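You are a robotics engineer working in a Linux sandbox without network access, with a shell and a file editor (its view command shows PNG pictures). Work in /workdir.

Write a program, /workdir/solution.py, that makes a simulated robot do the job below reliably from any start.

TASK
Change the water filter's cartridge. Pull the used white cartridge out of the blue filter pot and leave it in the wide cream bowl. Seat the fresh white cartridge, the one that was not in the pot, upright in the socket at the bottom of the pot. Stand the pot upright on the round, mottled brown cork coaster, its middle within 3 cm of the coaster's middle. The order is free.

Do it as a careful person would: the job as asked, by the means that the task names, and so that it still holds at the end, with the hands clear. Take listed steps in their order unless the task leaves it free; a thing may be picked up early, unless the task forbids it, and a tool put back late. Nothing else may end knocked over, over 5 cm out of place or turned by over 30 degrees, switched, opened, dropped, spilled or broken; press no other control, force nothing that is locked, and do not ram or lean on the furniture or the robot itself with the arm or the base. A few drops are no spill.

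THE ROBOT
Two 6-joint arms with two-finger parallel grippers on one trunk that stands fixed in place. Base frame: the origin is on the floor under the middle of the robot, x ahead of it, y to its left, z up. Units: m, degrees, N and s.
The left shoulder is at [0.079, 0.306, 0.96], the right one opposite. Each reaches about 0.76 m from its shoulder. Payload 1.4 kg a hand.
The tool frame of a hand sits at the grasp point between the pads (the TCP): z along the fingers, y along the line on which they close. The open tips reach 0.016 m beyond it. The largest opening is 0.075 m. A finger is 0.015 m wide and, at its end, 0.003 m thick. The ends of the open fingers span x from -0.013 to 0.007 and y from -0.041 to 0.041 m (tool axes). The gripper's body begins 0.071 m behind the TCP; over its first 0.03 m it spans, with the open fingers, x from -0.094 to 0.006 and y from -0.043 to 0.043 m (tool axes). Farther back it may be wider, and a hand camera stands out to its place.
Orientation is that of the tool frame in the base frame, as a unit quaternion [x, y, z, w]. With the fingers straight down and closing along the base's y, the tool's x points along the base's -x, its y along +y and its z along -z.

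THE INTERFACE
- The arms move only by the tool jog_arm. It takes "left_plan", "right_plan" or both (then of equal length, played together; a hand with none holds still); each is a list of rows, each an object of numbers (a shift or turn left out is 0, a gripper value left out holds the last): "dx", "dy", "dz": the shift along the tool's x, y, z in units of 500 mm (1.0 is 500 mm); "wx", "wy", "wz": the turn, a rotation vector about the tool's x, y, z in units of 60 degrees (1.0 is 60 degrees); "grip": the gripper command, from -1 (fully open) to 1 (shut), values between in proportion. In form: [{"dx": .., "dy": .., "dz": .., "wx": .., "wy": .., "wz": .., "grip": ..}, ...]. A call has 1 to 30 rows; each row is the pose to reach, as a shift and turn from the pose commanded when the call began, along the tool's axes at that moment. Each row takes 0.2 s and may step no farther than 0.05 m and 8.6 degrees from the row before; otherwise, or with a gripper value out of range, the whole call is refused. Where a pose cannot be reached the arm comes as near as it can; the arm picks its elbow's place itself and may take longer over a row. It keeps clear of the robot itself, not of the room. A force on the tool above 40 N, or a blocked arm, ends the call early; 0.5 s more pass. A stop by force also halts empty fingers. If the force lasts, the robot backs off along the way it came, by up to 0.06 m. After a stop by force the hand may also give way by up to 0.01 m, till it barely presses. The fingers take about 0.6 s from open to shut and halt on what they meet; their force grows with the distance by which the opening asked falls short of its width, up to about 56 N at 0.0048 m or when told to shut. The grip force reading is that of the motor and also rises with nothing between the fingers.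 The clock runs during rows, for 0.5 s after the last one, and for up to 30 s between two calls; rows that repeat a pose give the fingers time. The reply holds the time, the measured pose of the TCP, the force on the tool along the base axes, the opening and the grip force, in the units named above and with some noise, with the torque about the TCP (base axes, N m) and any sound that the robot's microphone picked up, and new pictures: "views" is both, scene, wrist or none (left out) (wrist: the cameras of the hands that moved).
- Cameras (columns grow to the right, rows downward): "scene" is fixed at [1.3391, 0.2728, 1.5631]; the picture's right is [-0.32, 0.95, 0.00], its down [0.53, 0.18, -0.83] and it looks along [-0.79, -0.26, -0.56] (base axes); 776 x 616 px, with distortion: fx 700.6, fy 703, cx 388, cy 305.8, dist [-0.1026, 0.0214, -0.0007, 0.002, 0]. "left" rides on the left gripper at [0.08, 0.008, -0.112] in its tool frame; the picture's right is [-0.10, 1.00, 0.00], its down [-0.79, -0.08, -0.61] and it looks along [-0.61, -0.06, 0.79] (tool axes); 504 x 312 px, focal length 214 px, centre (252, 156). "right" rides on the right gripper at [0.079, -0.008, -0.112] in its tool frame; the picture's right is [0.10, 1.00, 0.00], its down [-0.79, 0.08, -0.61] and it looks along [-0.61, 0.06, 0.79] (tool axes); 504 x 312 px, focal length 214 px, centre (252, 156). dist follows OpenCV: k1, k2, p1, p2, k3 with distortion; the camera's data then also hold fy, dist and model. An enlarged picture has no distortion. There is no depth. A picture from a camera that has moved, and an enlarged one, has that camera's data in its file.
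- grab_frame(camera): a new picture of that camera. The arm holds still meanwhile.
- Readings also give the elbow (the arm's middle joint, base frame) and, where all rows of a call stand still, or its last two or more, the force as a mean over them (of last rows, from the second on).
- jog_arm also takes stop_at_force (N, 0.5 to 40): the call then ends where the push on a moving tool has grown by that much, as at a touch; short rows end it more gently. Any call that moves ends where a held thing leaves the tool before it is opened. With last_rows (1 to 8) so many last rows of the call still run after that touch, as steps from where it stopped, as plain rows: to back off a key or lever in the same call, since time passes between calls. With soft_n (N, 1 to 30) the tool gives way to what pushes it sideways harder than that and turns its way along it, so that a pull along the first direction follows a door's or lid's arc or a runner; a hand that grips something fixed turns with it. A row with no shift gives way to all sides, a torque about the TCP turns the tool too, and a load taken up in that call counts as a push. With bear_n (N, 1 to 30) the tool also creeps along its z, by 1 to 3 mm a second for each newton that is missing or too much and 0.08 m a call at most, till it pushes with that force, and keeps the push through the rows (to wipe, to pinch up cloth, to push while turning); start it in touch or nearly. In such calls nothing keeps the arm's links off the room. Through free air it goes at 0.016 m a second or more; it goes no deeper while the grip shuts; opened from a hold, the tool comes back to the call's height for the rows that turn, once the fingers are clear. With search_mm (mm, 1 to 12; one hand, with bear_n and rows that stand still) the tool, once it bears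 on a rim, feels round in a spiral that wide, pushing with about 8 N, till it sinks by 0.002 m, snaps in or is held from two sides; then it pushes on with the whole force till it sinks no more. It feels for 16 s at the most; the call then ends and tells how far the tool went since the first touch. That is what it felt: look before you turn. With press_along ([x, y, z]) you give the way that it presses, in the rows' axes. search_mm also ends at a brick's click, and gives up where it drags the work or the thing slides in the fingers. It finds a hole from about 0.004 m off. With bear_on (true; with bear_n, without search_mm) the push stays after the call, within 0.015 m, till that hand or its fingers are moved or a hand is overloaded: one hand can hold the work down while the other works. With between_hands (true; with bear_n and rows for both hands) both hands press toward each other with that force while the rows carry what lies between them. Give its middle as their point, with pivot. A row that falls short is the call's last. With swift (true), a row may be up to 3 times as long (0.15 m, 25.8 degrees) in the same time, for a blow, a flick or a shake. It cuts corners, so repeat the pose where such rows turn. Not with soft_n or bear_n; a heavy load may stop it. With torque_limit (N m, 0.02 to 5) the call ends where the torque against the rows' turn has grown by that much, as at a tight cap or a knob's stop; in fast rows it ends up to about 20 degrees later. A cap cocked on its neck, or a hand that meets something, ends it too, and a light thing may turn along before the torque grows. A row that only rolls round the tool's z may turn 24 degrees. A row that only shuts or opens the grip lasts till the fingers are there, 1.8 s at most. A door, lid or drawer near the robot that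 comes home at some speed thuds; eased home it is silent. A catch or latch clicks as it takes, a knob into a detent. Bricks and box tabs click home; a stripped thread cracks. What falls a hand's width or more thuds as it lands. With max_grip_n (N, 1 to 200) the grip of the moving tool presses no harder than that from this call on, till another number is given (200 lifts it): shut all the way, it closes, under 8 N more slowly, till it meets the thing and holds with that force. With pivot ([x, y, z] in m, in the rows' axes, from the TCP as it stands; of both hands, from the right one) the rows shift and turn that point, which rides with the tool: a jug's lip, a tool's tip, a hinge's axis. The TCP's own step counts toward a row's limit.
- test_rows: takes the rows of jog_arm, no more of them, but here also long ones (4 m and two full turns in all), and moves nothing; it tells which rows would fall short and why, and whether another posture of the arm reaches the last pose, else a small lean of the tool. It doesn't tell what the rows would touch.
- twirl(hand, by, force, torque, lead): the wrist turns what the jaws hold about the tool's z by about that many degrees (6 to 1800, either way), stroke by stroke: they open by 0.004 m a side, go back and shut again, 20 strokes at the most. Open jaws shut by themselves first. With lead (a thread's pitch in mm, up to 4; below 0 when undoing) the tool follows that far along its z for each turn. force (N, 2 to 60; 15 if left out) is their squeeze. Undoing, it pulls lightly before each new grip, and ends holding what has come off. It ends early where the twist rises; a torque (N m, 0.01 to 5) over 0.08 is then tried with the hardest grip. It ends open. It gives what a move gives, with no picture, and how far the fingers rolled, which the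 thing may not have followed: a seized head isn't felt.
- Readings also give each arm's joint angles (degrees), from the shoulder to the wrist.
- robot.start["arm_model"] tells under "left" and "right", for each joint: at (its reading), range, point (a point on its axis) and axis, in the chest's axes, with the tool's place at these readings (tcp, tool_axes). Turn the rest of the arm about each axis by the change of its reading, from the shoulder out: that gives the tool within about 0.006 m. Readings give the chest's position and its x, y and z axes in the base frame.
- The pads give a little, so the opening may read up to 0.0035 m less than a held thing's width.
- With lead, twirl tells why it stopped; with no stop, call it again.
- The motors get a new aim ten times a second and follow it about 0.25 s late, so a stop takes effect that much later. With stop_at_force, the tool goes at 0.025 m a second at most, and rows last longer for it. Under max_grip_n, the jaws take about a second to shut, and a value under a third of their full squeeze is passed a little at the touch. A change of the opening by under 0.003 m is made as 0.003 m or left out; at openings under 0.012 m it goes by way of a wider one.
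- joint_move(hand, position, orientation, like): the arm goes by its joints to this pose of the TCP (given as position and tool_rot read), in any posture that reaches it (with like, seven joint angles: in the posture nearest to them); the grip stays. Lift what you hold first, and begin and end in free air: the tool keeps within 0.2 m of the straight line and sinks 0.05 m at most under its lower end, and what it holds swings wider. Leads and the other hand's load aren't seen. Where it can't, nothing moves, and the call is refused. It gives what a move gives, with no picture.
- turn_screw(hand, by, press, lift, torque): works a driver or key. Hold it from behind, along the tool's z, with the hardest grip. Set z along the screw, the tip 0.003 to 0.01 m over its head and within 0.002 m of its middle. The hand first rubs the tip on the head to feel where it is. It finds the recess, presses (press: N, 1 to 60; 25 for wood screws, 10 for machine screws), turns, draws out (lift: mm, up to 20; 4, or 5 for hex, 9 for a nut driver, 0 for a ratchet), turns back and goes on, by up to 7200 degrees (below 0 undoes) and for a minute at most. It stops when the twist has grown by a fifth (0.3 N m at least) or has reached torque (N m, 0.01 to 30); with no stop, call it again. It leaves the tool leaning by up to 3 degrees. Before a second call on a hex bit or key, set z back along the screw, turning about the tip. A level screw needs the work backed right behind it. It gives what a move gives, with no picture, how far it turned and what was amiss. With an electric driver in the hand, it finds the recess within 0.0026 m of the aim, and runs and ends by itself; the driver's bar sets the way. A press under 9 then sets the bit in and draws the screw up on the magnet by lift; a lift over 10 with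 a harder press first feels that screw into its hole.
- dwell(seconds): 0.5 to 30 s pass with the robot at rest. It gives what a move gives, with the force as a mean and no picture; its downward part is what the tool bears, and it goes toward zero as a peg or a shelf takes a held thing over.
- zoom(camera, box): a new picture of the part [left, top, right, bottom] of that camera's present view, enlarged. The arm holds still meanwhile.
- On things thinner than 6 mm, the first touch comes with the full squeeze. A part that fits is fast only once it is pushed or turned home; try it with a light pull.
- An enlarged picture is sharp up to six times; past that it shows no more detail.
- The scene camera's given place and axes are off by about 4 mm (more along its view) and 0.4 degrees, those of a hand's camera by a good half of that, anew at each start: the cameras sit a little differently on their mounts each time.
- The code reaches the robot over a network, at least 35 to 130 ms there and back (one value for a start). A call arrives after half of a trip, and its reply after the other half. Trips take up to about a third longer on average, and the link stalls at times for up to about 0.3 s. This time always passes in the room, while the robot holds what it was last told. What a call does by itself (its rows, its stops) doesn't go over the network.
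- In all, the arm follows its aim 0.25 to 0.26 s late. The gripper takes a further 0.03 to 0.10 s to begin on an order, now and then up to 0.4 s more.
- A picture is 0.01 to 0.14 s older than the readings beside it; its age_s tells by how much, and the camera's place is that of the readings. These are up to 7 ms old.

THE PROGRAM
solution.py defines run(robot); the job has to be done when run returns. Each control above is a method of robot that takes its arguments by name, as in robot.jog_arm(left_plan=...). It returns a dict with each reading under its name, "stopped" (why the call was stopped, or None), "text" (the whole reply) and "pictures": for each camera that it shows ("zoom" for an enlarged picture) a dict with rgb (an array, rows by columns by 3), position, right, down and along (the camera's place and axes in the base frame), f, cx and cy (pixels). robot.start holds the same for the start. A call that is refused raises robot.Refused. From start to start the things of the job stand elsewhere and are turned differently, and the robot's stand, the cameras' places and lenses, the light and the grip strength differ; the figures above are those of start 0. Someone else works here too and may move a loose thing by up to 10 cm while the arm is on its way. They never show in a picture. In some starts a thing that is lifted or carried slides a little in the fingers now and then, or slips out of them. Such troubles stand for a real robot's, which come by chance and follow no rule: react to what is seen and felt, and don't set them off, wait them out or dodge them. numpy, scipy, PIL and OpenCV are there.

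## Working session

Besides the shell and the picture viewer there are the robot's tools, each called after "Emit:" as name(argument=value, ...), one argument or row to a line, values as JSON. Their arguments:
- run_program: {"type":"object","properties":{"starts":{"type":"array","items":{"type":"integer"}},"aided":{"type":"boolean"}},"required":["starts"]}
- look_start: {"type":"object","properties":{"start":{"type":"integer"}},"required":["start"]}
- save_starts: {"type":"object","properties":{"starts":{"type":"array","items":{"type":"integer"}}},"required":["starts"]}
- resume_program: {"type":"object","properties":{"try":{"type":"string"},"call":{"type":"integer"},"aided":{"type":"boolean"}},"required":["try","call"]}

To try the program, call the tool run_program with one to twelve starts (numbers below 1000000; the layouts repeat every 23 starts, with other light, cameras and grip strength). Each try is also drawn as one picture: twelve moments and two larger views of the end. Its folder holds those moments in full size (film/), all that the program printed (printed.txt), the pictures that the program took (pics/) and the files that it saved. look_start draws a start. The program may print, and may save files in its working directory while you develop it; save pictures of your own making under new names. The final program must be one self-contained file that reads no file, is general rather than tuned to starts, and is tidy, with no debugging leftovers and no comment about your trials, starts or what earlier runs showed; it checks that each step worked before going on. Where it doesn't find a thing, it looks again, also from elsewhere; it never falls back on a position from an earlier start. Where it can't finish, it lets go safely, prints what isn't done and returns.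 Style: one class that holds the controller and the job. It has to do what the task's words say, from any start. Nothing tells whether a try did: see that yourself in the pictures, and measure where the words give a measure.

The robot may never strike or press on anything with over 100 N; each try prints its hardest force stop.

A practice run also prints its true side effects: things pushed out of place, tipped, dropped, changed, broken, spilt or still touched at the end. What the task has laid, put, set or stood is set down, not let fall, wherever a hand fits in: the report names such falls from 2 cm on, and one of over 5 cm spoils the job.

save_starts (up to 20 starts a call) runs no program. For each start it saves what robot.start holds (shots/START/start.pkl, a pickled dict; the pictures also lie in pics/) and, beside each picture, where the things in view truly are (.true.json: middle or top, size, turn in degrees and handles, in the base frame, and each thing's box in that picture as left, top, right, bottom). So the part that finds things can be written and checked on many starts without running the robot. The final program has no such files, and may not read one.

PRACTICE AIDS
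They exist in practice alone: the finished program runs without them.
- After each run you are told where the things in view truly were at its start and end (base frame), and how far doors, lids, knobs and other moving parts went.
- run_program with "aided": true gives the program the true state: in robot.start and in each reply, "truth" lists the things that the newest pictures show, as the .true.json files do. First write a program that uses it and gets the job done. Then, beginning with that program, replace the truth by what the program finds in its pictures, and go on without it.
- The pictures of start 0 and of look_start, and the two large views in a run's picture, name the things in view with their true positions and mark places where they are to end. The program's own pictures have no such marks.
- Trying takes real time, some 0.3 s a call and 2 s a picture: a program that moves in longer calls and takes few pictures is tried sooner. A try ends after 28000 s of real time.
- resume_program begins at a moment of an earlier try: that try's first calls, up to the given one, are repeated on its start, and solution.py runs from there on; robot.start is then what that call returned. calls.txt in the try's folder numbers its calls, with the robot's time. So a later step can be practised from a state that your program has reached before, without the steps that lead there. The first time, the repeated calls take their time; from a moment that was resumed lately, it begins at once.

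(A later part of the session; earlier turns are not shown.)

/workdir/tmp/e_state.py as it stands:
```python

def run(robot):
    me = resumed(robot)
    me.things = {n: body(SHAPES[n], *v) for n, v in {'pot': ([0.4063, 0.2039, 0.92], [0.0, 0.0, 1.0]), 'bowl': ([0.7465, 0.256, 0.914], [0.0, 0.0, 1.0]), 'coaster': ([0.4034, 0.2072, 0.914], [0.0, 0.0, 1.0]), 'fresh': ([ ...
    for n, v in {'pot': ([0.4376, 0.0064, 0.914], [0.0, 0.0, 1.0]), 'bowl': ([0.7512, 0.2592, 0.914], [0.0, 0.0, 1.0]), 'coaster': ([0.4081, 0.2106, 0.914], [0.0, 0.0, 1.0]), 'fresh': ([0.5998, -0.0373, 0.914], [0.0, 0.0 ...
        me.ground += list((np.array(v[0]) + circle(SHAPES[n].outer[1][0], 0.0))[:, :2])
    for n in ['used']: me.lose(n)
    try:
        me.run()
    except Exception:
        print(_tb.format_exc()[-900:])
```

```bash
cd /workdir; tail -n 36 src/d_search.py; cat src/ee_look.py
```

```text
    mesh, blue, _ = mean(circle(0.016, 0.06))
    return on_counter * white * np.clip(-mesh / 0.3, 0, 1) * np.clip(2 - np.abs(blue) / 0.2, 0, 1)


def search(view, models, area, colours=None, before=None, alike=45.0):
    """The likeliest poses of a thing within an area (x range, y range) of a view, best first.

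    The models give its possible poses with its middle over the origin. Edges count, and what the
    function colours makes of them; with an earlier view of the same camera, only edges that are new.
    Of poses at one place whose axes are alike, only the best is given.
    """
    ticks = np.arange(-12, 13) * 0.004
    offsets = np.stack(np.meshgrid(ticks, ticks, [0.0]), -1).reshape(-1, 3)
    found = []
    for model, x, y in itertools.product(models, *(np.arange(low + 0.05, high + 0.049, 0.1) for low, high in area)):
        thing = body(model.shape, model.foot + [x, y, 0.0], model.axis)
        if not in_picture(view, project(view, middle(thing)), -0.1 * pixels_per_metre(view, middle(thing))):
            continue
        points, normals, cues = outline(view, thing, count=32, whole=True)
        pixels = project(view, points[:, None] + offsets)
        blur = max(1.5, round(0.0018 * pixels_per_metre(view, middle(thing))))
        strength = edge_strength(view, blur, pixels, normals, cues)
        if before is not None:
            strength = np.maximum(strength - edge_strength(before, blur, pixels, normals, cues), 0)
        weights = shares(view, thing, points)[:, None] * in_picture(view, pixels) * (1 - sample(view.mask, pixels))
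        score = (strength * weights).sum(0) / (0.7 * weights.sum(0) + 0.3)
        if colours:
            score *= colours(view, thing.shape, thing.foot + offsets, thing.axis)
        found.append((score.max(), body(thing.shape, thing.foot + offsets[np.argmax(score)], thing.axis)))
    best = []
    for score, thing in sorted(found, key=lambda entry: -entry[0]):
        if score > 0.08 and len(best) < 14 and all(
                flat_distance(middle(thing), middle(other)) > 0.03 or angle_between(thing.axis, other.axis) > alike
                for other in best):
            best.append(thing)
    return best

    # ------------------------------------------------------------ looking

    def lens_at(self, hand, pose):
        """The view that a hand's camera has at a pose."""
        lens = self.lenses[hand]
        return Record(**{**vars(lens), "eye": pose[0] + pose[1] @ lens.eye, "axes": lens.axes @ pose[1].T})

    def picture(self, camera, thing=None, margin=0.03):
        """A new view in the base frame, enlarged round a thing if one is given, with the arms masked."""
        if camera == "scene":
            whole = Record(**{**vars(self.scene), "eye": self.scene.eye + self.scene_shift})
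        else:
            whole = self.lens_at(camera, self.pose(camera))
        box = np.zeros(4)
        if thing is not None:
            pixels = project(whole, surface_points(thing))
            border = margin * pixels_per_metre(whole, middle(thing))
            box = np.clip([pixels.min(0) - border, pixels.max(0) + border], 0, whole.size).ravel()
        extent = box[2:] - box[:2]
        if extent.min() > 16 and (extent / whole.size).max() < 0.75:
            view = make_view(self.robot.zoom(camera=camera, box=[int(b) for b in box])["pictures"]["zoom"])
        else:
            view = make_view(self.robot.grab_frame(camera=camera)["pictures"][camera])
        if camera == "scene":
            view.eye = view.eye + self.scene_shift
            for hand in HANDS:
                mask_balls(view, *arm_balls(self.arms[hand], *self.pose(hand), self.width(hand)))
        else:
            (position, axes), (read, frame) = self.pose(camera), self.read_pose(camera)
            view.eye, view.axes = position + axes @ frame.T @ (view.eye - read), view.axes @ frame @ axes.T
            centres, radii = fingers(self.arms[camera], self.width(camera))
            mask_balls(view, position + centres @ axes.T, radii)
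        return view

    def look_pose(self, hand, name, near):
        """A pose, like the one given, from which the hand's camera looks down on a thing's top."""
        thing, (position, axes) = self.things[name], near
        forward = unit(axes[:, 2] * [1, 1, 0] + 0.1 * heading(azimuth_of(self.arms[hand], position)))
        back, up, dip = grid(np.arange(0.0, 0.19, 0.03), np.arange(0.03, 0.16, 0.02), np.arange(-40, 21, 10))
        poses = (position - np.outer(back, forward) + np.outer(up, UP),
                 turn(np.outer(np.radians(dip), np.cross(forward, UP))) @ axes)
        lens = self.lenses[hand]
        points = surface_points(thing)
        top = points[points[:, 2] > points[:, 2].max() - 0.07]
        framed = in_picture(lens, project(lens, (top - poses[0][:, None]) @ poses[1]), 12).mean(1)
        sight = poses[0] + poses[1] @ lens.eye - [*middle(thing)[:2], points[:, 2].max()]
        elevation = np.degrees(np.arcsin(unit(sight)[:, 2]))
        costs = (self.pose_cost(hand, poses, self.others(), self.width(hand) + 0.02, self.load(hand))
                 + 3 * (back + up) + np.abs(dip) / 80 + 4 * (1 - framed) + np.maximum(22 - elevation, 0) / 10)
        costs += [self.hiding_cost(hand, pose, name) for pose in zip(*poses)]
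        k = np.argmin(costs + self.variety(len(costs)))
        if costs[k] >= UNFIT:
            raise RuntimeError(f"the {hand} hand cannot get a look")
        return poses[0][k], poses[1][k]

    def vantage(self, hand, points, things):
        """A high pose from which the hand's camera sees, past the things, many of the points from near by."""
        arm, lens = self.arms[hand], self.lenses[hand]
        toward = np.radians(azimuth_of(arm, points.mean(0)))
        joints = self.chance.uniform([toward - 0.5, 0.9, 0.6, 0.2, -0.7, -1.9],
                                     [toward + 0.5, 2.0, 2.0, 1.65, 0.7, 1.9], (12000, 6))
        positions, axes = self.with_droop(hand, *solve_pose(arm, joints)[:2])
        eyes = positions + axes @ lens.eye
        framed = in_picture(lens, project(lens, (points - positions[:, None]) @ axes), 25).mean(1)
        costs = np.linalg.norm((eyes - points.mean(0))[:, :2], axis=1) - framed
        costs += UNFIT * (np.minimum(positions[:, 2], eyes[:, 2]) < COUNTER_Z + POT.height + 0.05)
        k = min(np.argsort(costs)[:100], key=lambda k: costs[k] - 2 * np.mean(
            visible(self.lens_at(hand, (positions[k], axes[k])), points, things)))
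        return positions[k], axes[k]

    def sight(self, hand, name, span, lean=3.0):
        """Measure a resting thing with a hand's camera, and by it how the hand droops. Returns the view."""
        guess = self.things[name]
        view = self.picture(hand, guess, span + 0.01)
        seen = fit(view, guess, self.in_view(name), span, (span, span, 0.008), lean if upright(guess) else 10.0)
        position, _ = self.pose(hand)
        fix = turn_onto(seen.axis, rested(seen, guess).axis)
        thing = body(seen.shape, position + fix @ (seen.foot - position), fix @ seen.axis)
        drop = thing.foot[2] - guess.foot[2]
        if seen.support < 0.58 or seen.count < 45 or angle_between(seen.axis, thing.axis) > 10 or abs(drop) > 0.03:
            if guess.shape is CARTRIDGE:
                self.lose(name)
            raise RuntimeError(f"{TITLES[name]} is not where it was seen")
        droop = self.droop[hand]
        droop.twist = droop.twist + rotvec(fix) @ stance(azimuth_of(self.arms[hand], position))
        droop.drop += drop
        view.eye, view.axes = position + fix @ (view.eye - position) - drop * UP, view.axes @ fix.T
        self.place(name, rested(thing, guess))
        return view

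    def sight_content(self, view, name):
        """Measure a cartridge that is in the pot."""
        guess, others = self.things[name], self.in_view(name)
        seen = (fit(view, guess, others, 0.008, (0.004,) * 3, 2.0) if self.seated(name)
                else fit_loosely(view, guess, others, 0.015))
        if seen.support < 0.6 or seen.count < 25:
            self.lose(name)
            raise RuntimeError(f"{TITLES[name]} is not in the pot as expected")
        self.place(name, seen)

    def sight_load(self, hand):
        """Measure how the load hangs in the fingers: a cartridge with the hand's camera, the pot from afar."""
        guess = self.carried()
        camera, span, enough = ("scene", 0.025, 0.6) if guess.shape is POT else (hand, 0.012, 0.75)
        view = self.picture(camera, guess, span + 0.01)
        seen = fit(view, guess, self.in_view(self.held.name, *self.contents(self.held.name)), span, (0.008,) * 3, 8.0)
        if seen.support > enough and seen.count > 45:
            self.held.load = in_tool_frame(seen, *self.pose(hand))

    def align_scene(self, name):
        """Shift the scene camera's frame so that it sees a thing where a hand's camera has just seen it."""
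        thing = self.things[name]
        seen = fit(self.picture("scene", thing, 0.04), thing, self.in_view(name), 0.03, (0.02, 0.02, 0.001), 0.5)
        if seen.support > 0.5 and seen.count > 70:
            offset = (thing.foot - seen.foot) * [1, 1, 0]
            self.scene_shift += offset
            for other in self.others(name):
                other.foot += offset

    def confirm(self, camera, name, guess, view=None):
        """Fit a resting thing closely in a view, or else in a new, enlarged picture."""
        in_pot = self.holds("pot", guess)
        height_spread, lean = (0.001, 1.0) if camera == "scene" else (0.006, 3.0)
        view, span = (view, 0.0) if view else (self.picture(camera, guess, 0.027), 0.012)
        others = self.in_view(name)
        if in_pot:
            seen = fit_loosely(view, guess, others, 0.0)
        else:
            view = masked(view, others) if guess.shape is CARTRIDGE else view
            seen = fit(view, guess, others, span, (0.02, 0.02, height_spread), lean if upright(guess) else 15.0)
        share = seen.count / len(outline(view, seen, count=96, whole=True)[0])
        support = seen.support - 0.12 * in_pot      # the many edges in the pot bear out wrong poses too
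        return Record(thing=seen if in_pot else rested(seen, guess), support=support, share=share,
                      score=support * min(1.0, share / 0.65))

    def searches(self, camera, view, name):
        """Lists of poses in which a thing may be in a view: standing on the counter or, a cartridge, anywhere."""
        shape, last = SHAPES[name], self.last_pose(name)
        known = [thing for thing in self.in_view(name, "used", "fresh") if thing.shape is not BOWL]
        image = against_counter(view, known) if known and shape is not POT else None
        colours = None if image is None else partial(colours_on_counter, image)
        clear = masked(view, self.in_view(name, *self.contents(name)))
        area = middle(last)[:2, None] + np.array([-0.35, 0.35] if shape is CARTRIDGE else [-0.2, 0.2]) if last else WORK_AREA
        if shape is CARTRIDGE and camera != "scene" and "pot" in self.things and set(self.contents("pot")) <= {name}:
            pot = self.things["pot"]
            models = [leaning((pot.foot[2] + 0.065) * UP, azimuth, lean) for lean in range(0, 99, 14)
                      for azimuth in np.linspace(0, 360, min(lean // 3 + 1, 24), endpoint=False)]
            opening = masked(view, [], pot.foot + circle(POT.inner[1][-1] - 0.003, POT.height, 24))
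            found = search(opening, models, pot.foot[:2, None] + [-0.05, 0.05], partial(white_knob, image), alike=10.0)
            yield [guess for guess in found if cylindrical(pot, surface_points(guess))[0].max() < POT.radius]
        yield search(clear, [body(shape, COUNTER_Z * UP)], area, colours)
        if shape is not CARTRIDGE:
            return
        before = self.scene if camera == "scene" and last else None
        azimuths = range(0, 360, 15)
        if "bowl" in self.things:
            floor = self.things["bowl"].foot + BOWL.inner[0][0] * UP
            models = [body(shape, floor[2] * UP), *(lying(np.zeros(3), azimuth, floor[2]) for azimuth in azimuths)]
            found = search(clear, models, floor[:2, None] + [-0.1, 0.1], None, before)
            yield [guess for guess in found if self.holds("bowl", guess)]
        yield search(clear, [lying(np.zeros(3), azimuth) for azimuth in azimuths], area, colours, before)

    def candidates(self, camera, name):
        """The poses that a camera's whole view makes likely for a thing, and that leave room for the others."""
        view = self.picture(camera)
        for guesses in self.searches(camera, view, name):
            if SHAPES[name] is CARTRIDGE:
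                guesses = [guess for guess in guesses if all(
                    gap(other, middle(guess), hollow=middle(guess)[2] > COUNTER_Z + 0.06) > 0.012
                    for other in self.others(name, "coaster", "bowl"))]
            fits = sorted((self.confirm(camera, name, guess, view) for guess in guesses), key=lambda seen: -seen.score)
            yield from (seen.thing for seen in fits[:3] if seen.score > 0.45)

    def locate(self, name, camera="scene"):
        """Find a thing where it was or else anywhere in a camera's view. Returns whether its place is known.

        If its place is hidden, it is taken to be still there unless it shows plainly somewhere else.
        """
        enough = 0.5 if name == "pot" else 0.65
        plain = 0.8 if SHAPES[name] is CARTRIDGE else enough
        best, hidden = Record(score=0.0), False
        if name in self.things:
            best = self.confirm(camera, name, self.things[name])
            hidden = best.share < 0.15
            if hidden:
                enough = plain = 0.85
            elif best.share < 0.55 and best.support > enough:
                return True
        if best.score < plain:
            for guess in self.candidates(camera, name):
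                best = max(best, self.confirm(camera, name, guess), key=lambda seen: seen.score)
                if best.score > plain:
                    break
        if best.score >= enough:
            self.place(name, best.thing)
        return best.score >= enough or hidden

    def has_moved(self, name):
        """Look whether a thing is now somewhere else."""
        before = self.things[name].foot
        return self.locate(name) and flat_distance(before, self.things[name].foot) > 0.012

    def survey(self):
        """Bring what is known up to date with the scene camera. Returns the names of the things not found."""
        for name in ("pot", "bowl", "coaster", "fresh", "used"):
            if name == "used" and not self.last_pose(name):
                if "pot" in self.things:
                    self.place(name, body(CARTRIDGE, self.things["pot"].foot + SOCKET_FLOOR * UP))
            elif not (name in self.contents("pot") or (self.held and self.held.name == name)):
                if not self.locate(name):
                    self.lose(name)
                elif upright(self.things[name]):
                    self.ground += list((self.things[name].foot + circle(SHAPES[name].outer[1][0], 0.0))[:, :2])
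        return [name for name in SHAPES if name not in self.things]

    def scan(self, name, points):
        """Look for a thing among points with one hand's camera and then the other's. Returns whether it was found."""
        for hand in self.nearest_first(points.mean(0)):
            self.set_opening(hand, GRIP_OPENING)
            self.travel(hand, self.vantage(hand, points, self.others()))
            if "pot" in self.things and cylindrical(self.things["pot"], points)[0].max() < POT.radius:
                self.sight(hand, "pot", 0.04)
            found = self.locate(name, hand)
            self.park(hand)
            if found:
                return True
        return False

    def pot_inside(self):
        return self.things["pot"].foot + np.vstack([circle(0.03, 0.05), circle(0.055, 0.09), circle(0.068, 0.126)])

    def scan_pot(self, name):
        if SHAPES[name] is not CARTRIDGE or "pot" not in self.things or self.contents("pot") or not self.locate("pot"):
            return False
        return self.scan(name, self.pot_inside())

    def scan_counter(self, name):
        """Look for a thing round where it was, and then all over the counter."""
        x, y = grid(*(np.arange(low + 0.1, high - 0.1, 0.07) for low, high in WORK_AREA))
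        points, last = np.stack([x, y, 0 * x + COUNTER_Z + 0.03], -1), self.last_pose(name)
        if not last or not self.scan(name, points[np.argsort(np.linalg.norm(points - last.foot, axis=1))[:30]]):
            self.scan(name, points)

    def look_around(self):
        """Take the hands out of the way and find all things, looking again from elsewhere for missing ones."""
        if not self.things:
            self.survey()
        for elsewhere in (False, True):
            for hand in HANDS:
                self.park(hand, elsewhere)
            for name, thing in list(self.astray.items()):
                if self.holds("pot", thing) and not elsewhere:
                    self.scan_pot(name)
            missing = self.survey()
            if not missing:
                return
        for name in missing:
            if (name != "used" or name in self.astray) and not self.scan_pot(name):
                self.scan_counter(name)
        if not self.last_pose("used"):
            self.survey()
```

```bash
cd /workdir; cat src/f_plan.py src/g_job.py
```

```text
    # ------------------------------------------------------------ planning

    def cartridge_grips(self, hand, thing, height):
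        """Tool poses that take a cartridge at a height above its foot, and how much they are disliked.

        Where the arm is too short, the grasp point stays back and the fingers' ends do the work.
        """
        if upright(thing):
            swing, tilt, askew = grid(np.arange(-45, 46, 15), np.r_[0:70:5, 70:93:2.5], np.arange(-36, 37, 12))
            swing = swing - askew / 4      # keeps the grasp point in line with the arm as the hand rolls
            height += np.interp(tilt, [70, 80], [0.0, 0.004])[:, None]
        else:
            swing, tilt, askew = grid(np.arange(-90, 91, 15), np.arange(0, 81, 5), [0, -15, 15, 180])
        azimuth = azimuth_of(self.arms[hand], middle(thing)) + swing
        along = thing.axis @ tool_axes(azimuth, tilt)
        axes = tool_axes(azimuth, tilt, np.degrees(np.arctan(along[:, 1] / (along[:, 0] + 1e-9))) + askew)
        position = np.broadcast_to(thing.foot + height * thing.axis, (len(axes), 3))
        slack = solve_joints(self.arms[hand], *self.with_droop(hand, position, axes, -1))[1]
        short = np.clip(1.2 * (0.001 - slack), 0, 0.03)
        cost = np.abs(swing) / 150 + np.abs(tilt - 45) / 150 + np.abs(askew) % 180 / 24 + (short / 0.008) ** 2
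        from_the_foot = (np.mean(height) > SHOULDER) & (along[:, 2] > 0.15)
        if self.holds("pot", thing) and not upright(thing):
            short += 0.005
        return *backed((position, axes), short[:, None]), cost + UNFIT * from_the_foot

    def rim_grips(self, hand, thing):
        """Tool poses that take the pot by its rim, with the fingers along the wall, and how much they are disliked."""
        swing, tilt, side = grid(np.arange(-45, 46, 15), np.arange(25, 76, 5), [-1, 1])
        azimuth = azimuth_of(self.arms[hand], thing.foot) + swing + 7 * side
        depth = np.interp(tilt, [45, 75], [0.013, 0.004])
        position = (thing.foot + np.outer(POT.height - depth, UP) + 0.066 * side[:, None] * heading(azimuth + 90)
                    + np.interp(tilt, [45, 75], [0.0, 0.010])[:, None] * heading(azimuth))
        cost = np.abs(swing) / 150 + np.abs(tilt - 45) / 150 + (np.maximum(tilt - 45, 0) / 25) ** 2
        return position, tool_axes(azimuth, tilt), cost

    def plan_pick(self, name, purpose, hands=HANDS, like=None):
        """The hand and grip with which a thing is best taken; purpose(hand, name, load) plans what follows.

        With like, an earlier plan, only small changes to that are weighed.
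        """
        thing, things = self.things[name], self.others(name, "coaster")
        mark = "pot" if self.holds("pot", thing) else name
        holds = ([(like.height, like.opening)] if like else [(None, GRIP_OPENING)] if name == "pot"
                 else HOLDS[:1] if upright(thing) else HOLDS if mark == name else NARROW_HOLDS)
        best = Record(cost=UNFIT)
        for hand, (height, opening) in itertools.product(hands, holds):
            positions, axes, costs = self.cartridge_grips(hand, thing, height) if height else self.rim_grips(hand, thing)
            if like:
                change = np.linalg.norm(rotvec(axes @ like.pose[1].T), axis=1) / 0.35
                costs += change + UNFIT * ((change > 1) | (np.linalg.norm(positions - like.pose[0], axis=1) > 0.05))
            else:
                costs += self.variety(len(costs))
            for back, weight in ((0.0, 1.0), (STANDOFF, 0.5)):
                positions, axes, costs = (part[costs < min(best.cost, UNFIT / 2)] for part in (positions, axes, costs))
                if len(costs):
                    costs += weight * self.pose_cost(hand, backed((positions, axes), back), things, opening, hollow=True)
            onward = {}
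            for k in np.argsort(costs):
                if costs[k] >= best.cost:
                    break
                pose = positions[k], axes[k]
                load = as_gripped(thing, *pose)
                key = (*np.round(load.axis * 15), np.round(load.foot[1] * 20))
                if key not in onward:
                    onward[key] = purpose(hand, name, load).cost
                    if self.seated(name):
                        onward[key] += self.plan_socket(hand, name, load).cost
                cost = costs[k] + onward[key]
                if cost < best.cost:
                    cost += self.hiding_cost(hand, backed(pose, STANDOFF), mark)
                if cost < best.cost:
                    best = Record(cost=cost, hand=hand, pose=pose, height=height, opening=opening)
        return best

    def best_release(self, hand, name, load, feet, frames, cost):
        """Of the given places and stances for a load, the one where the hand best comes, lets go and leaves."""
        position, axes = tool_for(load, feet, frames)
        things, opening = self.others(name, "coaster"), opening_for(load)
        cost = cost + self.pose_cost(hand, (position, axes), things, opening)
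        cost += self.reach_cost(hand, (position + 0.025 * UP, axes)) / 2
        ok = cost < UNFIT
        if ok.any():
            cost[ok] += self.pose_cost(hand, backed((position[ok], axes[ok]), STANDOFF), things, opening) / 2
        k = np.argmin(cost)
        return Record(cost=cost[k], foot=feet[k], frame=frames[k])

    def plan_put(self, hand, name, load, target, turned=0.0):
        """The best way to stand or lay a load as a target is; the hand is best turned so far from the arm's line."""
        if not upright(target):
            frames = stance(foot_azimuth(target), LYING, np.arange(0, 360, 15))
            return self.best_release(hand, name, load, np.tile(target.foot, (len(frames), 1)), frames, 0.0)
        swing, lean = grid(np.arange(-45, 46, 15), [0] if load.shape is POT else np.arange(-15, 16, 5))
        feet = target.foot + np.outer(load.shape.outer[1][0] * np.abs(np.sin(np.radians(lean))), UP)
        frames = stance(azimuth_of(self.arms[hand], target.foot) + turned + swing, lean)
        return self.best_release(hand, name, load, feet, frames, np.abs(swing) / 150 + (lean / 14) ** 2)

    def putting(self, target, turned=0.0):
        return partial(self.plan_put, target=target, turned=turned)

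    def pot_target(self):
        return body(POT, self.things["coaster"].foot + COASTER.height * UP)

    def plan_coaster(self, hand, name, load):
        return self.plan_put(hand, name, load, self.pot_target())

    def plan_socket(self, hand, name, load):
        """The best way to lower a cartridge into the pot: upright, or as nearly so as the rim allows."""
        foot = self.things["pot"].foot
        swing, slant = grid(np.arange(-45, 46, 15), [0.0, -2.5, -5.0])
        azimuth = azimuth_of(self.arms[hand], foot) + swing
        frames = stance(azimuth, slant)
        cost = np.abs(swing) / 150 - slant / 4 + self.reach_cost(hand, tool_for(load, foot + 0.085 * UP, frames))
        cost += self.pose_cost(hand, tool_for(load, foot + SOCKET_FLOOR * UP, frames),
                               self.others("used", "fresh", "coaster"), opening_for(load), hollow=True)
        leans = np.arange(0, 21, 5)
        entry = np.array([self.reach_cost(hand, tool_for(load, foot + OVER_POT * UP, stance(azimuth, lean))) + lean / 25
                          for lean in leans])
        k = np.argmin(cost + entry.min(0))
        return Record(cost=cost[k] + entry[:, k].min(), frame=frames[k],
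                      entry=stance(azimuth[k], leans[np.argmin(entry[:, k])]))

    def plan_bowl(self, hand, name, load):
        """The best way to set a cartridge down in the bowl, so that it falls or tips as little as can be."""
        bowl = self.things["bowl"]
        toward = azimuth_of(self.arms[hand], bowl.foot)
        angles = np.hstack([grid([-20, 0, 20], [-12, 0, 6, 12, 18, 24, 32, 50, 70], [0]),
                            grid(np.arange(0, 360, 45), [LYING], np.arange(0, 360, 30))])
        ahead, aside, k = grid(np.arange(-0.09, 0.01, 0.015), [-0.04, 0.0, 0.04], np.arange(angles.shape[1]))
        swing, lean, spin = angles[:, k]
        frames = stance(toward + swing, lean, spin)
        feet = bowl.foot + np.outer(ahead, heading(toward)) + np.outer(aside, heading(toward + 90))
        feet -= (lean == LYING)[:, None] * frames[:, :, 2] * CARTRIDGE.height / 2
        points = feet[:, None] + surface_points(body(CARTRIDGE, np.zeros(3))) @ np.swapaxes(frames, 1, 2)
        radius, height = cylindrical(bowl, points)
        feet += np.outer((np.interp(radius, BOWL.inner[1][1:], BOWL.inner[0][1:]) - height).max(1), UP)
        fall = feet[:, 2] + frames[:, 2, 2] * CARTRIDGE.height / 2 - CARTRIDGE.radius - bowl.foot[2] - BOWL.inner[0][0]
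        off_centre = np.hypot(ahead, aside)
        stays = (np.abs(lean) < 20) & (off_centre < 0.07)
        cost = (off_centre / 0.1) ** 2 + np.where(stays, (lean / 20) ** 2 + np.abs(swing) / 150, 0.6 + fall / 0.02)
        return self.best_release(hand, name, load, feet, frames, cost)

    def cost_with(self, name, thing, plan):
        """The cost of a plan if a thing were elsewhere."""
        actual = self.things
        self.things = {key: body(other.shape, other.foot, other.axis) for key, other in actual.items()}
        self.place(name, thing)
        cost = plan().cost
        self.things = actual
        return cost

    def free_spots(self, name):
        """Points with room for a thing on the part of the counter that things have stood on, handiest first."""
        x, y = grid(np.arange(0.25, 0.9, 0.04), np.arange(-0.7, 0.7, 0.04))
        spots = np.stack([x, y, 0 * x + COUNTER_Z], -1)
        hull = cv2.convexHull(np.array(self.ground, np.float32))
        depth = np.array([cv2.pointPolygonTest(hull, tuple(spot[:2]), True) for spot in spots])
        room = np.min([np.linalg.norm((spots - middle(thing))[:, :2], axis=1) - thing.shape.radius
                       for thing in self.others(name)], axis=0) - SHAPES[name].radius
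        good = (depth > SHAPES[name].outer[1][0]) & (room > 0.03)
        far = np.min([np.linalg.norm((spots - arm.base)[:, :2], axis=1) for arm in self.arms.values()], axis=0)
        return spots[good][np.argsort((far - np.minimum(room, 0.1))[good])]

    def plan_relay(self, name, purpose, bound):
        """Where to stand or lay a thing in order to take it anew, if that costs less than bound; else None."""
        thing, spots = self.things[name], self.free_spots(name)
        options = [(0.4, body(thing.shape, spot), purpose) for spot in spots[:24]
                   if not upright(thing) or flat_distance(spot, thing.foot) > 0.03]
        if not upright(thing):
            options += [(1.6, lying(spot, azimuth), self.putting(body(CARTRIDGE, spot)))
                        for spot in spots[:12:4] for azimuth in range(0, 360, 45)]
        best = None
        for cost, target, onward in options:
            if cost < bound:
                cost += self.cost_with(name, target, lambda: self.plan_pick(name, onward))
            if cost < bound:
                cost += self.plan_pick(name, self.putting(target)).cost
            if cost < bound:
                bound, best = cost, target
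        return best

    # ------------------------------------------------------------ handling

    def choose_grip(self, name, purpose, hands=HANDS, like=None):
        plan = self.plan_pick(name, purpose, hands, like)
        if plan.cost >= UNFIT:
            raise RuntimeError(f"{TITLES[name]} is out of reach")
        return plan

    def approach(self, name, purpose):
        """Bring open fingers round a thing, measuring it with the hand's camera on the way. Returns the grip."""
        mark = "pot" if name in self.contents("pot") else name
        plan = self.choose_grip(name, purpose)
        hand = plan.hand
        self.set_opening(hand, plan.opening)
        if self.toppled(name):
            self.travel(hand, self.vantage(hand, self.pot_inside(), self.others(name)))
        else:
            self.travel(hand, self.look_pose(hand, mark, plan.pose))
        view = self.sight(hand, mark, 0.04)
        if mark != name:
            self.sight_content(view, name)
        if mark == "pot" and not self.scene_shift.any():
            self.align_scene(mark)
        plan = self.choose_grip(name, purpose, [hand])
        self.set_opening(hand, plan.opening)
        self.travel(hand, backed(plan.pose, 0.06 if name == "pot" else STANDOFF), 0.02)
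        self.sight(hand, mark, 0.015, 1.0)
        plan = self.choose_grip(name, purpose, [hand], plan)
        self.line(hand, backed(plan.pose, 0.018), 0.01, 0.005)
        self.line(hand, plan.pose, 0.006, 0.003, 5)
        if mark != "pot" and self.beyond_fingers(name, plan) > 0.004:
            self.sight(hand, mark, 0.02, 1.0)
            plan = self.choose_grip(name, purpose, [hand], plan)
            self.line(hand, plan.pose, 0.006, 0.0015)
            if self.beyond_fingers(name, plan) > 0.017:
                raise RuntimeError(f"{TITLES[name]} is just out of reach")
        return plan

    def beyond_fingers(self, name, plan):
        """How far ahead of the grasp point the place is where a cartridge is to be taken."""
        thing = in_tool_frame(self.things[name], *self.pose(plan.hand))
        return thing.foot[2] + plan.height * thing.axis[2]

    def pick(self, name, purpose):
        """Take hold of a thing and lift it. Returns the hand."""
        plan = self.approach(name, purpose)
        hand = plan.hand
        load = as_gripped(self.things[name], *self.pose(hand))
        self.set_opening(hand, 0.0)
        width = self.width(hand)
        least, most = (0.002, 0.018) if name == "pot" else (0.009, 0.024) if plan.height > SHOULDER else (0.035, 0.06)
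        if not least < width < most:
            self.back_off(hand, plan.opening)
            raise RuntimeError(f"the fingers shut to {width:.3f} m, not on {TITLES[name]}")
        self.held = Record(hand=hand, name=name, load=load, width=width)
        self.lift(hand)
        return hand

    def lift(self, hand):
        """Raise the load off the counter, or out of the pot, and see how it hangs."""
        position, axes = self.pose(hand)
        if not self.holds("pot", self.carried()):
            inward = -heading(azimuth_of(self.arms[hand], position))
            ways = position + CARRY * UP + np.outer([0.0, 0.01, 0.02], inward)
            k = np.argmin(self.reach_cost(hand, (ways, np.array([axes] * 3))) + [0, 0.1, 0.2])
            self.line(hand, (ways[k], axes), 0.008, 0.008)
        elif upright(self.carried()):
            plan, foot = self.plan_socket(hand, self.held.name, self.held.load), self.last_pose("pot").foot
            self.shift(hand, 0.035 * UP, 0.008)
            self.line(hand, tool_for(self.held.load, foot + 0.085 * UP, plan.frame), within=0.008)
            self.line(hand, tool_for(self.held.load, foot + OVER_POT * UP, plan.entry), within=0.008)
        else:
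            tilts = np.radians(np.arange(0, 41, 5))
            ways = turn(np.outer(tilts, np.cross(heading(azimuth_of(self.arms[hand], position)), UP))) @ axes
            self.shift(hand, 0.02 * UP, 0.008)
            for height in (0.11, OVER_POT + 0.035):
                places = self.last_pose("pot").foot + height * UP - ways @ middle(self.held.load)
                k = np.argmin(self.reach_cost(hand, (places, ways)) + 2 * tilts)
                self.line(hand, (places[k], ways[k]), 0.01, 0.008)
        self.sight_load(hand)

    def lower(self, hand, goal, start=0.015, within=0.005, beyond=0.02):
        """Lower the load from start above a pose till it rests. Returns how far above the pose that is."""
        self.line(hand, (goal[0] + start * UP, goal[1]), 0.008, within, 5)
        heights = []
        for _ in range(25 + int(start / 0.005)):
            position, axes = self.pose(hand)
            heights.append(position[2] - goal[0][2])
            pressing = self.aims[hand][0][2] < self.read_pose(hand)[0][2] - 0.002
            if heights[-1] < -beyond or (pressing and len(heights) > 2 and heights[-3] - heights[-1] < 0.003):
                break
            self.follow(hand, straight((position, axes), (np.r_[goal[0][:2], position[2] - 0.005], goal[1])), 0.005)
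        return heights[-1]

    def back_off(self, hand, opening):
        """Open the fingers and draw them back along themselves."""
        self.set_opening(hand, opening)
        self.shift(hand, -0.055 * self.pose(hand)[1][:, 2])

    def release(self, hand, level):
        """Let go of the load where it rests, on a surface at a level."""
        self.follow(hand, straight(self.pose(hand), self.pose(hand)), 0.005, relax=True)
        held, thing, self.held = self.held, self.carried(), None
        self.place(held.name, body(thing.shape, [*thing.foot[:2], level]) if upright(thing) or thing.shape is POT
                   else lying(middle(thing), foot_azimuth(thing), level))
        self.back_off(hand, opening_for(held.load))

    def put(self, hand, purpose, mark=None):
        """Carry the load to where purpose plans it and set it down; mark names the thing that this depends on."""
        name = self.held.name
        for _ in range(3):
            plan = purpose(hand, name, self.held.load)
            if plan.cost >= UNFIT:
                raise RuntimeError(f"{TITLES[name]} cannot be put there as it is held")
            self.travel(hand, tool_for(self.held.load, plan.foot + CARRY * UP, plan.frame), 0.02)
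            if not (mark and self.has_moved(mark)):
                break
        self.sight_load(hand)
        goal = tool_for(self.held.load, plan.foot, plan.frame)
        level = surface_points(moved(self.held.load, *goal))[:, 2].min()
        if self.lower(hand, goal) > 0.018:
            raise RuntimeError(f"something is in the way of {TITLES[name]}")
        self.release(hand, level)

    def carry(self, name, purpose, mark=None):
        self.put(self.pick(name, purpose), purpose, mark)

    def relay(self, name, purpose, bearable=1.4):
        """Make a thing handier if it is awkward to take it straight to its end. Returns whether that was done.

        It is put at another spot; if it has toppled in the pot where no hand gets at it, the pot is turned.
        """
        direct = self.plan_pick(name, purpose).cost
        if direct < bearable:
            return False
        thing = self.things[name]
        outward = thing.foot - self.arms[self.nearest_first(thing.foot)[0]].base
        turnable = self.toppled(name) and angle_between(thing.axis[:2], outward[:2]) > 45
        target = self.plan_relay(name, purpose, min(direct, AWKWARD) if turnable else direct)
        if target:
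            self.carry(name, self.putting(target))
        elif turnable and direct > AWKWARD:
            self.carry("pot", self.putting(self.things["pot"], np.copysign(60.0, np.cross(thing.axis, outward)[2])))
            self.lose(name)
        else:
            return False
        return True

    def insert(self, hand):
        """Lower the held cartridge into the socket; where it meets the socket's rim, try again close beside."""
        def above(height, frame, offset=(0.0, 0.0, 0.0)):
            return tool_for(self.held.load, self.things["pot"].foot + height * UP + frame @ offset, frame)

        plan = self.plan_socket(hand, self.held.name, self.held.load)
        if plan.cost >= UNFIT:
            raise RuntimeError("the socket is out of reach")
        self.travel(hand, above(OVER_POT, plan.entry), 0.02)
        self.sight_load(hand)
        for height, span, lean in ((0.085, 0.015, 2.0), (0.06, 0.008, 0.4)):
            self.line(hand, above(height, plan.frame), 0.01, 0.004)
            self.sight(hand, "pot", span, lean)
        for offset in [np.zeros(3), *(0.004 * heading([0, 180, 60, 240, 120, 300])), *circle(0.008, 0.0, 8)]:
            goal = above(SOCKET_FLOOR, plan.frame, offset)
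            if self.lower(hand, goal, SOCKET_TOP - SOCKET_FLOOR + 0.01, 0.002, 0.01) < 0.008:
                return
            self.shift(hand, 0.015 * UP, 0.008)
        raise RuntimeError("the cartridge does not go into the socket")

    def recover(self):
        """After a trouble: put down what is held, and draw the hands back from what they touch."""
        if self.held:
            hand, name = self.held.hand, self.held.name
            self.lift(hand)
            self.survey()
            spots = self.free_spots(name)[:12]
            targets = [self.things[name], *(body(SHAPES[name], spot) for spot in spots)]
            if not upright(self.carried()) and name != "pot":
                targets += [lying(spot, azimuth) for spot in spots[::3] for azimuth in range(0, 360, 45)]
            purposes = [self.putting(target) for target in targets]
            self.put(hand, min(purposes, key=lambda purpose: purpose(hand, name, self.held.load).cost))
        for hand in HANDS:
            pose, width = self.pose(hand), self.width(hand)
            if pose[0][2] > COUNTER_Z and self.clearance(hand, pose, self.others(), width) < 0.01:
                if width > 0.002:
                    self.back_off(hand, max(GRIP_OPENING, min(width + 0.005, FULL_OPENING)))
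                else:
                    self.shift(hand, 0.04 * UP)

    def let_go(self):
        """Set down what is still held right where it is, and take the hands away."""
        if self.held:
            hand, (position, axes) = self.held.hand, self.pose(self.held.hand)
            height = surface_points(self.carried())[:, 2].min() - COUNTER_Z
            self.lower(hand, (position - height * UP, axes), height)
            self.release(hand, COUNTER_Z)
        for hand in HANDS:
            self.park(hand)

    # ------------------------------------------------------------ the job

    def move_pot(self):
        if not self.relay("pot", self.plan_coaster):
            self.carry("pot", self.plan_coaster, "coaster")

    def discard_used(self):
        if not self.relay("used", self.plan_bowl, AWKWARD):
            self.carry("used", self.plan_bowl, "bowl")

    def seat_fresh(self):
        if self.relay("fresh", self.plan_socket):
            return
        hand = self.pick("fresh", self.plan_socket)
        frame = self.plan_socket(hand, "fresh", self.held.load).frame
        near = tool_for(self.held.load, self.things["pot"].foot + 0.09 * UP, frame)
        self.travel(hand, self.look_pose(hand, "pot", near), 0.025)
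        self.sight(hand, "pot", 0.04)
        self.sight_load(hand)
        self.insert(hand)
        near = self.pose(hand)
        self.release(hand, self.things["pot"].foot[2] + SOCKET_FLOOR)
        self.travel(hand, self.look_pose(hand, "pot", near))
        self.sight_content(self.sight(hand, "pot", 0.015), "fresh")

    def undone(self):
        """The parts of the job that are not done, each with its step and the things that it needs."""
        parts = [(self.on_coaster(), self.move_pot, {"pot", "coaster"}, "the pot is not on the coaster"),
                 ("used" in self.contents("bowl"), self.discard_used, {"used", "bowl", "pot"},
                  "the used cartridge is not in the bowl"),
                 (self.seated("fresh"), self.seat_fresh, {"fresh", "pot", "used"},
                  "the fresh cartridge is not in the socket")]
        return [Record(step=step, needs=needs, words=words) for done, step, needs, words in parts if not done]

    def next_step(self):
        """The step that is due, or None when there is none that can be taken."""
        steps = [part.step for part in self.undone() if part.needs <= set(self.things) and self.troubles[part.step] < 8]
        if "used" in self.contents("pot"):
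            steps = [step for step in steps if step != self.seat_fresh]
        if self.toppled("used") or self.toppled("fresh"):
            steps.sort(key=lambda step: step == self.move_pot)
        elif self.seated("used") and steps == [self.move_pot, self.discard_used]:
            later = self.cost_with("pot", self.pot_target(), lambda: self.plan_pick("used", self.plan_bowl))
            if self.plan_pick("used", self.plan_bowl).cost + 1 < later:
                steps.reverse()
        return min(steps, key=lambda step: self.troubles[step] // 4, default=None)

    def run(self):
        """Look, take the step that is due and look again, till the job is done or nothing more can be."""
        for _ in range(24):
            step = None
            try:
                self.recover()
                self.look_around()
                step = self.next_step()
                if step is None:
                    break
                step()
            except (RuntimeError, self.robot.Refused) as trouble:
                print(f"Trouble: {trouble}.")
                self.troubles[step] += 1
        try:
            self.let_go()
        except (RuntimeError, self.robot.Refused) as trouble:
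            print(f"Trouble: {trouble}.")
        for name in SHAPES.keys() - self.things.keys():
            print(f"Not found: {TITLES[name]}.")
        print("\n".join(f"Not done: {part.words}." for part in self.undone()) or "The job is done.")


def run(robot):
    CartridgeChange(robot).run()
```

```bash
cd /workdir; cat debug.py lg.sh tmp/drop.py tmp/mkstate.py; ls runs | tail -12; ls runs/022_start29 | head -50
```

```text
# ================= development wrapper (not part of the final program)
import time as _time, traceback as _tb, pickle as _pickle
_file = open('log.txt', 'w')
_state = Record(truth={}, n=0, me=None, depth=0)
np.set_printoptions(precision=4, suppress=True, linewidth=200)


def _note_truth(reply):
    for t in reply.get("truth") or []:
        if isinstance(t, dict) and "centre" in t:
            if "drawer" not in t["name"]:
                key = t["name"] + "'" * sum(u["name"] == t["name"] for u in reply["truth"][:reply["truth"].index(t)])
                _state.truth[key] = t


class _Robot:
    def __init__(self, robot):
        self._r = robot
        self.start = robot.start
        self.Refused = robot.Refused
        self.calls = 0
        _note_truth(robot.start)

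    def __getattr__(self, name):
        f = getattr(self._r, name)
        def call(**k):
            self.calls += 1
            r = f(**k)
            _note_truth(r)
            _calls.append((name, k, {a: b for a, b in r.items() if a not in ("pictures", "text")}))
            if name in ("jog_arm", "dwell"):
                hs = [h for h in HANDS if h + "_plan" in k] or list(HANDS)
                extra = [x for x in r if "reach" in x or "sound" in x or "heard" in x]
                for h in hs:
                    _log(f"#{self.calls} {name} {h} n={len(k.get(h + '_plan', []))} t={r.get('t')} p={r[h + '_position']} F={r[h + '_contact_force']} w={r[h + '_width']} g={r[h + '_grip_force']}",
                         r["stopped"] or "", *[f"{x}: {r[x]}" for x in extra])
            return r
        return call


def _log(*a):
    _file.write("  " * _state.depth + " ".join(str(x) for x in a) + "\n"); _file.flush()


def _fmt(a):
    if isinstance(a, Record) and hasattr(a, "foot") and hasattr(a, "axis"):
        return f"<{a.foot} {a.axis}>"
    if isinstance(a, Record) and hasattr(a, "rgb"):
        return "view"
    if isinstance(a, Record):
        return "{" + ", ".join(f"{k}={_fmt(v)}" for k, v in vars(a).items()) + "}"
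    if isinstance(a, tuple) and len(a) == 2 and getattr(a[1], "shape", None) == (3, 3):
        return f"({a[0]} z={a[1][:, 2]})"
    if isinstance(a, np.ndarray) and a.size > 9:
        return "points"
    if callable(a):
        return getattr(a, "__name__", "f")
    if isinstance(a, float):
        return f"{a:.4f}"
    return str(a)


_fit = fit
def fit(view, guess, others=(), *a, **k):
    seen = _fit(view, guess, others, *a, **k)
    if a and a[0] == 0:
        return seen
    _state.n += 1
    name = [n for n, s in SHAPES.items() if s is guess.shape][0]
    _log(f"fit[{_state.n}] {name} d={(seen.foot - guess.foot) * 1000} lean={angle_between(seen.axis, guess.axis):.1f} sup={seen.support:.2f} n={seen.count}")
    im = np.ascontiguousarray(view.rgb[:, :, ::-1].astype(np.uint8))
    for t, col in ((guess, (0, 255, 255)), (seen, (0, 0, 255))):
        P = outline(view, t, others, 64)[0]
        for u in project(view, P):
            cv2.circle(im, tuple(int(x) for x in u * 16), 16, col, -1, cv2.LINE_AA, 4)
    cv2.putText(im, f"{_state.n} {name} {seen.support:.2f} {seen.count}", (5, 20), 0, 0.6, (0, 255, 0), 2)
    cv2.imwrite(f"fit_{_state.n:03d}.jpg", im)
    if DUMP:
        _pickle.dump((Record(**{**vars(view), "slopes": {}, "rgb": view.rgb.astype(np.uint8), "mask": view.mask.astype(np.uint8)}), name, vars(guess), [vars(o) for o in others], a, k), open(f"fit_{_state.n:03d}.pkl", "wb"))
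    return seen


def _wrap(name):
    f = getattr(CartridgeChange, name)
    def g(self, *a, **k):
        _state.me = self
        _log(f"> {name}", *map(_fmt, a))
        _state.depth += 1
        t0 = _time.process_time()
        try:
            r = f(self, *a, **k)
        except Exception as e:
            _state.depth -= 1
            _log(f"! {name}: {e!r}")
            raise
        _state.depth -= 1
        more = ""
        if name == "sight":
            d = self.droop[a[0]]
            more = f"drop={d.drop * 1000:.1f} twist={np.degrees(d.twist)} thing={_fmt(self.things[a[1]])}"
        if name in ("sight_load", "pick") and self.held:
            l = self.held.load
            more = f"load={_fmt(l)} knob={(l.foot + KNOB * l.axis) * 1000} world={_fmt(moved(l, *self.pose(self.held.hand)))}"
        if r is not None or more:
            _log(f"< {name}", _fmt(r), more, f"cpu={_time.process_time() - t0:.1f}")
        if name in ("survey",):
            for n, t in self.things.items():
                _log("   known", n, _fmt(t))
        if name in ("survey", "sight", "sight_load") and _state.truth:
            for n, t in _state.truth.items():
                if name == "survey" or t != _seen.get(n):
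                    _log("   truth", n, t["centre"], t.get("foot_top_z"), {k: v for k, v in t.items() if k in ("lean", "tilt", "up", "axis")})
                _seen[n] = t
        return r
    setattr(CartridgeChange, name, g)


_seen = {}
_calls = []
DUMP = True
for _n in _LOGGED:
    if hasattr(CartridgeChange, _n):
        _wrap(_n)


def run(robot):
    try:
        CartridgeChange(_Robot(robot)).run()
    except Exception:
        print(_tb.format_exc()[-600:]); _log(_tb.format_exc())
    _pickle.dump(({a: b for a, b in robot.start.items() if a != "text"}, _calls), open("calls.pkl", "wb"))


LIMIT = 900
_old_getattr = _Robot.__getattr__
def _limited(self, name):
    if self.calls > LIMIT:
        raise KeyError("call limit")
    return _old_getattr(self, name)
_Robot.__getattr__ = _limited
#!/bin/bash
# lg.sh run pattern before after
grep -v "^ *truth\|known\|> locate\|< locate\|> park\|> sight\|> relay\|< relay" runs/$1/log.txt | sed 's/^ *//; s/jog_arm //; s/cpu=.*//; s/  */ /g' | grep -m${5:-1} -B$3 -A$4 -- "$2" | cut -c1-200

LIMIT = 420
_line = CartridgeChange.line
def _dropping_line(self, hand, goal, *a, **k):
    if not hasattr(self, "dropped"):
        self.rng = np.random.default_rng(int(self.robot.start["pictures"]["scene"]["position"][0] * 1e4))
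        self.victim = ("used", "fresh")[self.rng.integers(2)]
        self.dropped = False
    _line(self, hand, goal, *a, **k)
    if not self.dropped and self.held and self.held.name == self.victim and self.holds("pot", self.carried()):
        h = self.carried().foot[2] - self.last_pose("pot").foot[2]
        if 0.07 < h < 0.1:
            self.dropped = True
            az = self.rng.uniform(90, 270)
            self.shift(hand, 0.017 * heading(az) - 0.01 * UP)
            print("TEST: letting go of", self.victim, "toward", round(az))
            self.set_opening(hand, 0.04)
            self.set_opening(hand, 0.0)
CartridgeChange.line = _dropping_line
"""mkstate.py run call [lost names...] : experiment that goes on with the things known before that call"""
import sys, re, os
run, call, lost = sys.argv[1], int(sys.argv[2]), sys.argv[3:]
known = {}; block = False; ground = None
for l in open(f'runs/{run}/log.txt'):
    m = re.match(r"\s*#(\d+) ", l)
    if m and int(m[1]) > call: break
    m = re.search(r"known (\w+) <\[(.*?)\] \[(.*?)\]>", l)
    if m:
        if not block and known and ground is None: ground = dict(known)
        known[m[1]] = ([float(x) for x in m[2].split()], [float(x) for x in m[3].split()])
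    block = bool(m)
open('tmp/e_state.py', 'w').write(f'''
def run(robot):
    me = resumed(robot)
    me.things = {{n: body(SHAPES[n], *v) for n, v in {known!r}.items()}}
    for n, v in {ground!r}.items():
        me.ground += list((np.array(v[0]) + circle(SHAPES[n].outer[1][0], 0.0))[:, :2])
    for n in {lost!r}: me.lose(n)
    try:
        me.run()
    except Exception:
        print(_tb.format_exc()[-900:])
''')
os.system(f'python3 mkexp.py {run} tmp/e_state.py && ./build.sh tmp/exp.py')
018_start15
019_start12
020_start12
021_start12
022_start29
022_start32
022_start37
022_start38
022_start42
022_start43
022_start44
022_start45
calls.pkl
calls.txt
film
film.png
fit_001.jpg
fit_001.pkl
fit_002.jpg
fit_002.pkl
fit_003.jpg
fit_003.pkl
fit_004.jpg
fit_004.pkl
fit_005.jpg
fit_005.pkl
fit_006.jpg
fit_006.pkl
fit_007.jpg
fit_007.pkl
fit_008.jpg
fit_008.pkl
fit_009.jpg
fit_009.pkl
fit_010.jpg
fit_010.pkl
fit_011.jpg
fit_011.pkl
fit_012.jpg
fit_012.pkl
fit_013.jpg
fit_013.pkl
fit_014.jpg
fit_014.pkl
fit_015.jpg
fit_015.pkl
fit_016.jpg
fit_016.pkl
fit_017.jpg
fit_017.pkl
fit_018.jpg
fit_018.pkl
fit_019.jpg
fit_019.pkl
fit_020.jpg
fit_020.pkl
fit_021.jpg
fit_021.pkl
fit_022.jpg
fit_022.pkl
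fit_023.jpg
fit_023.pkl
```

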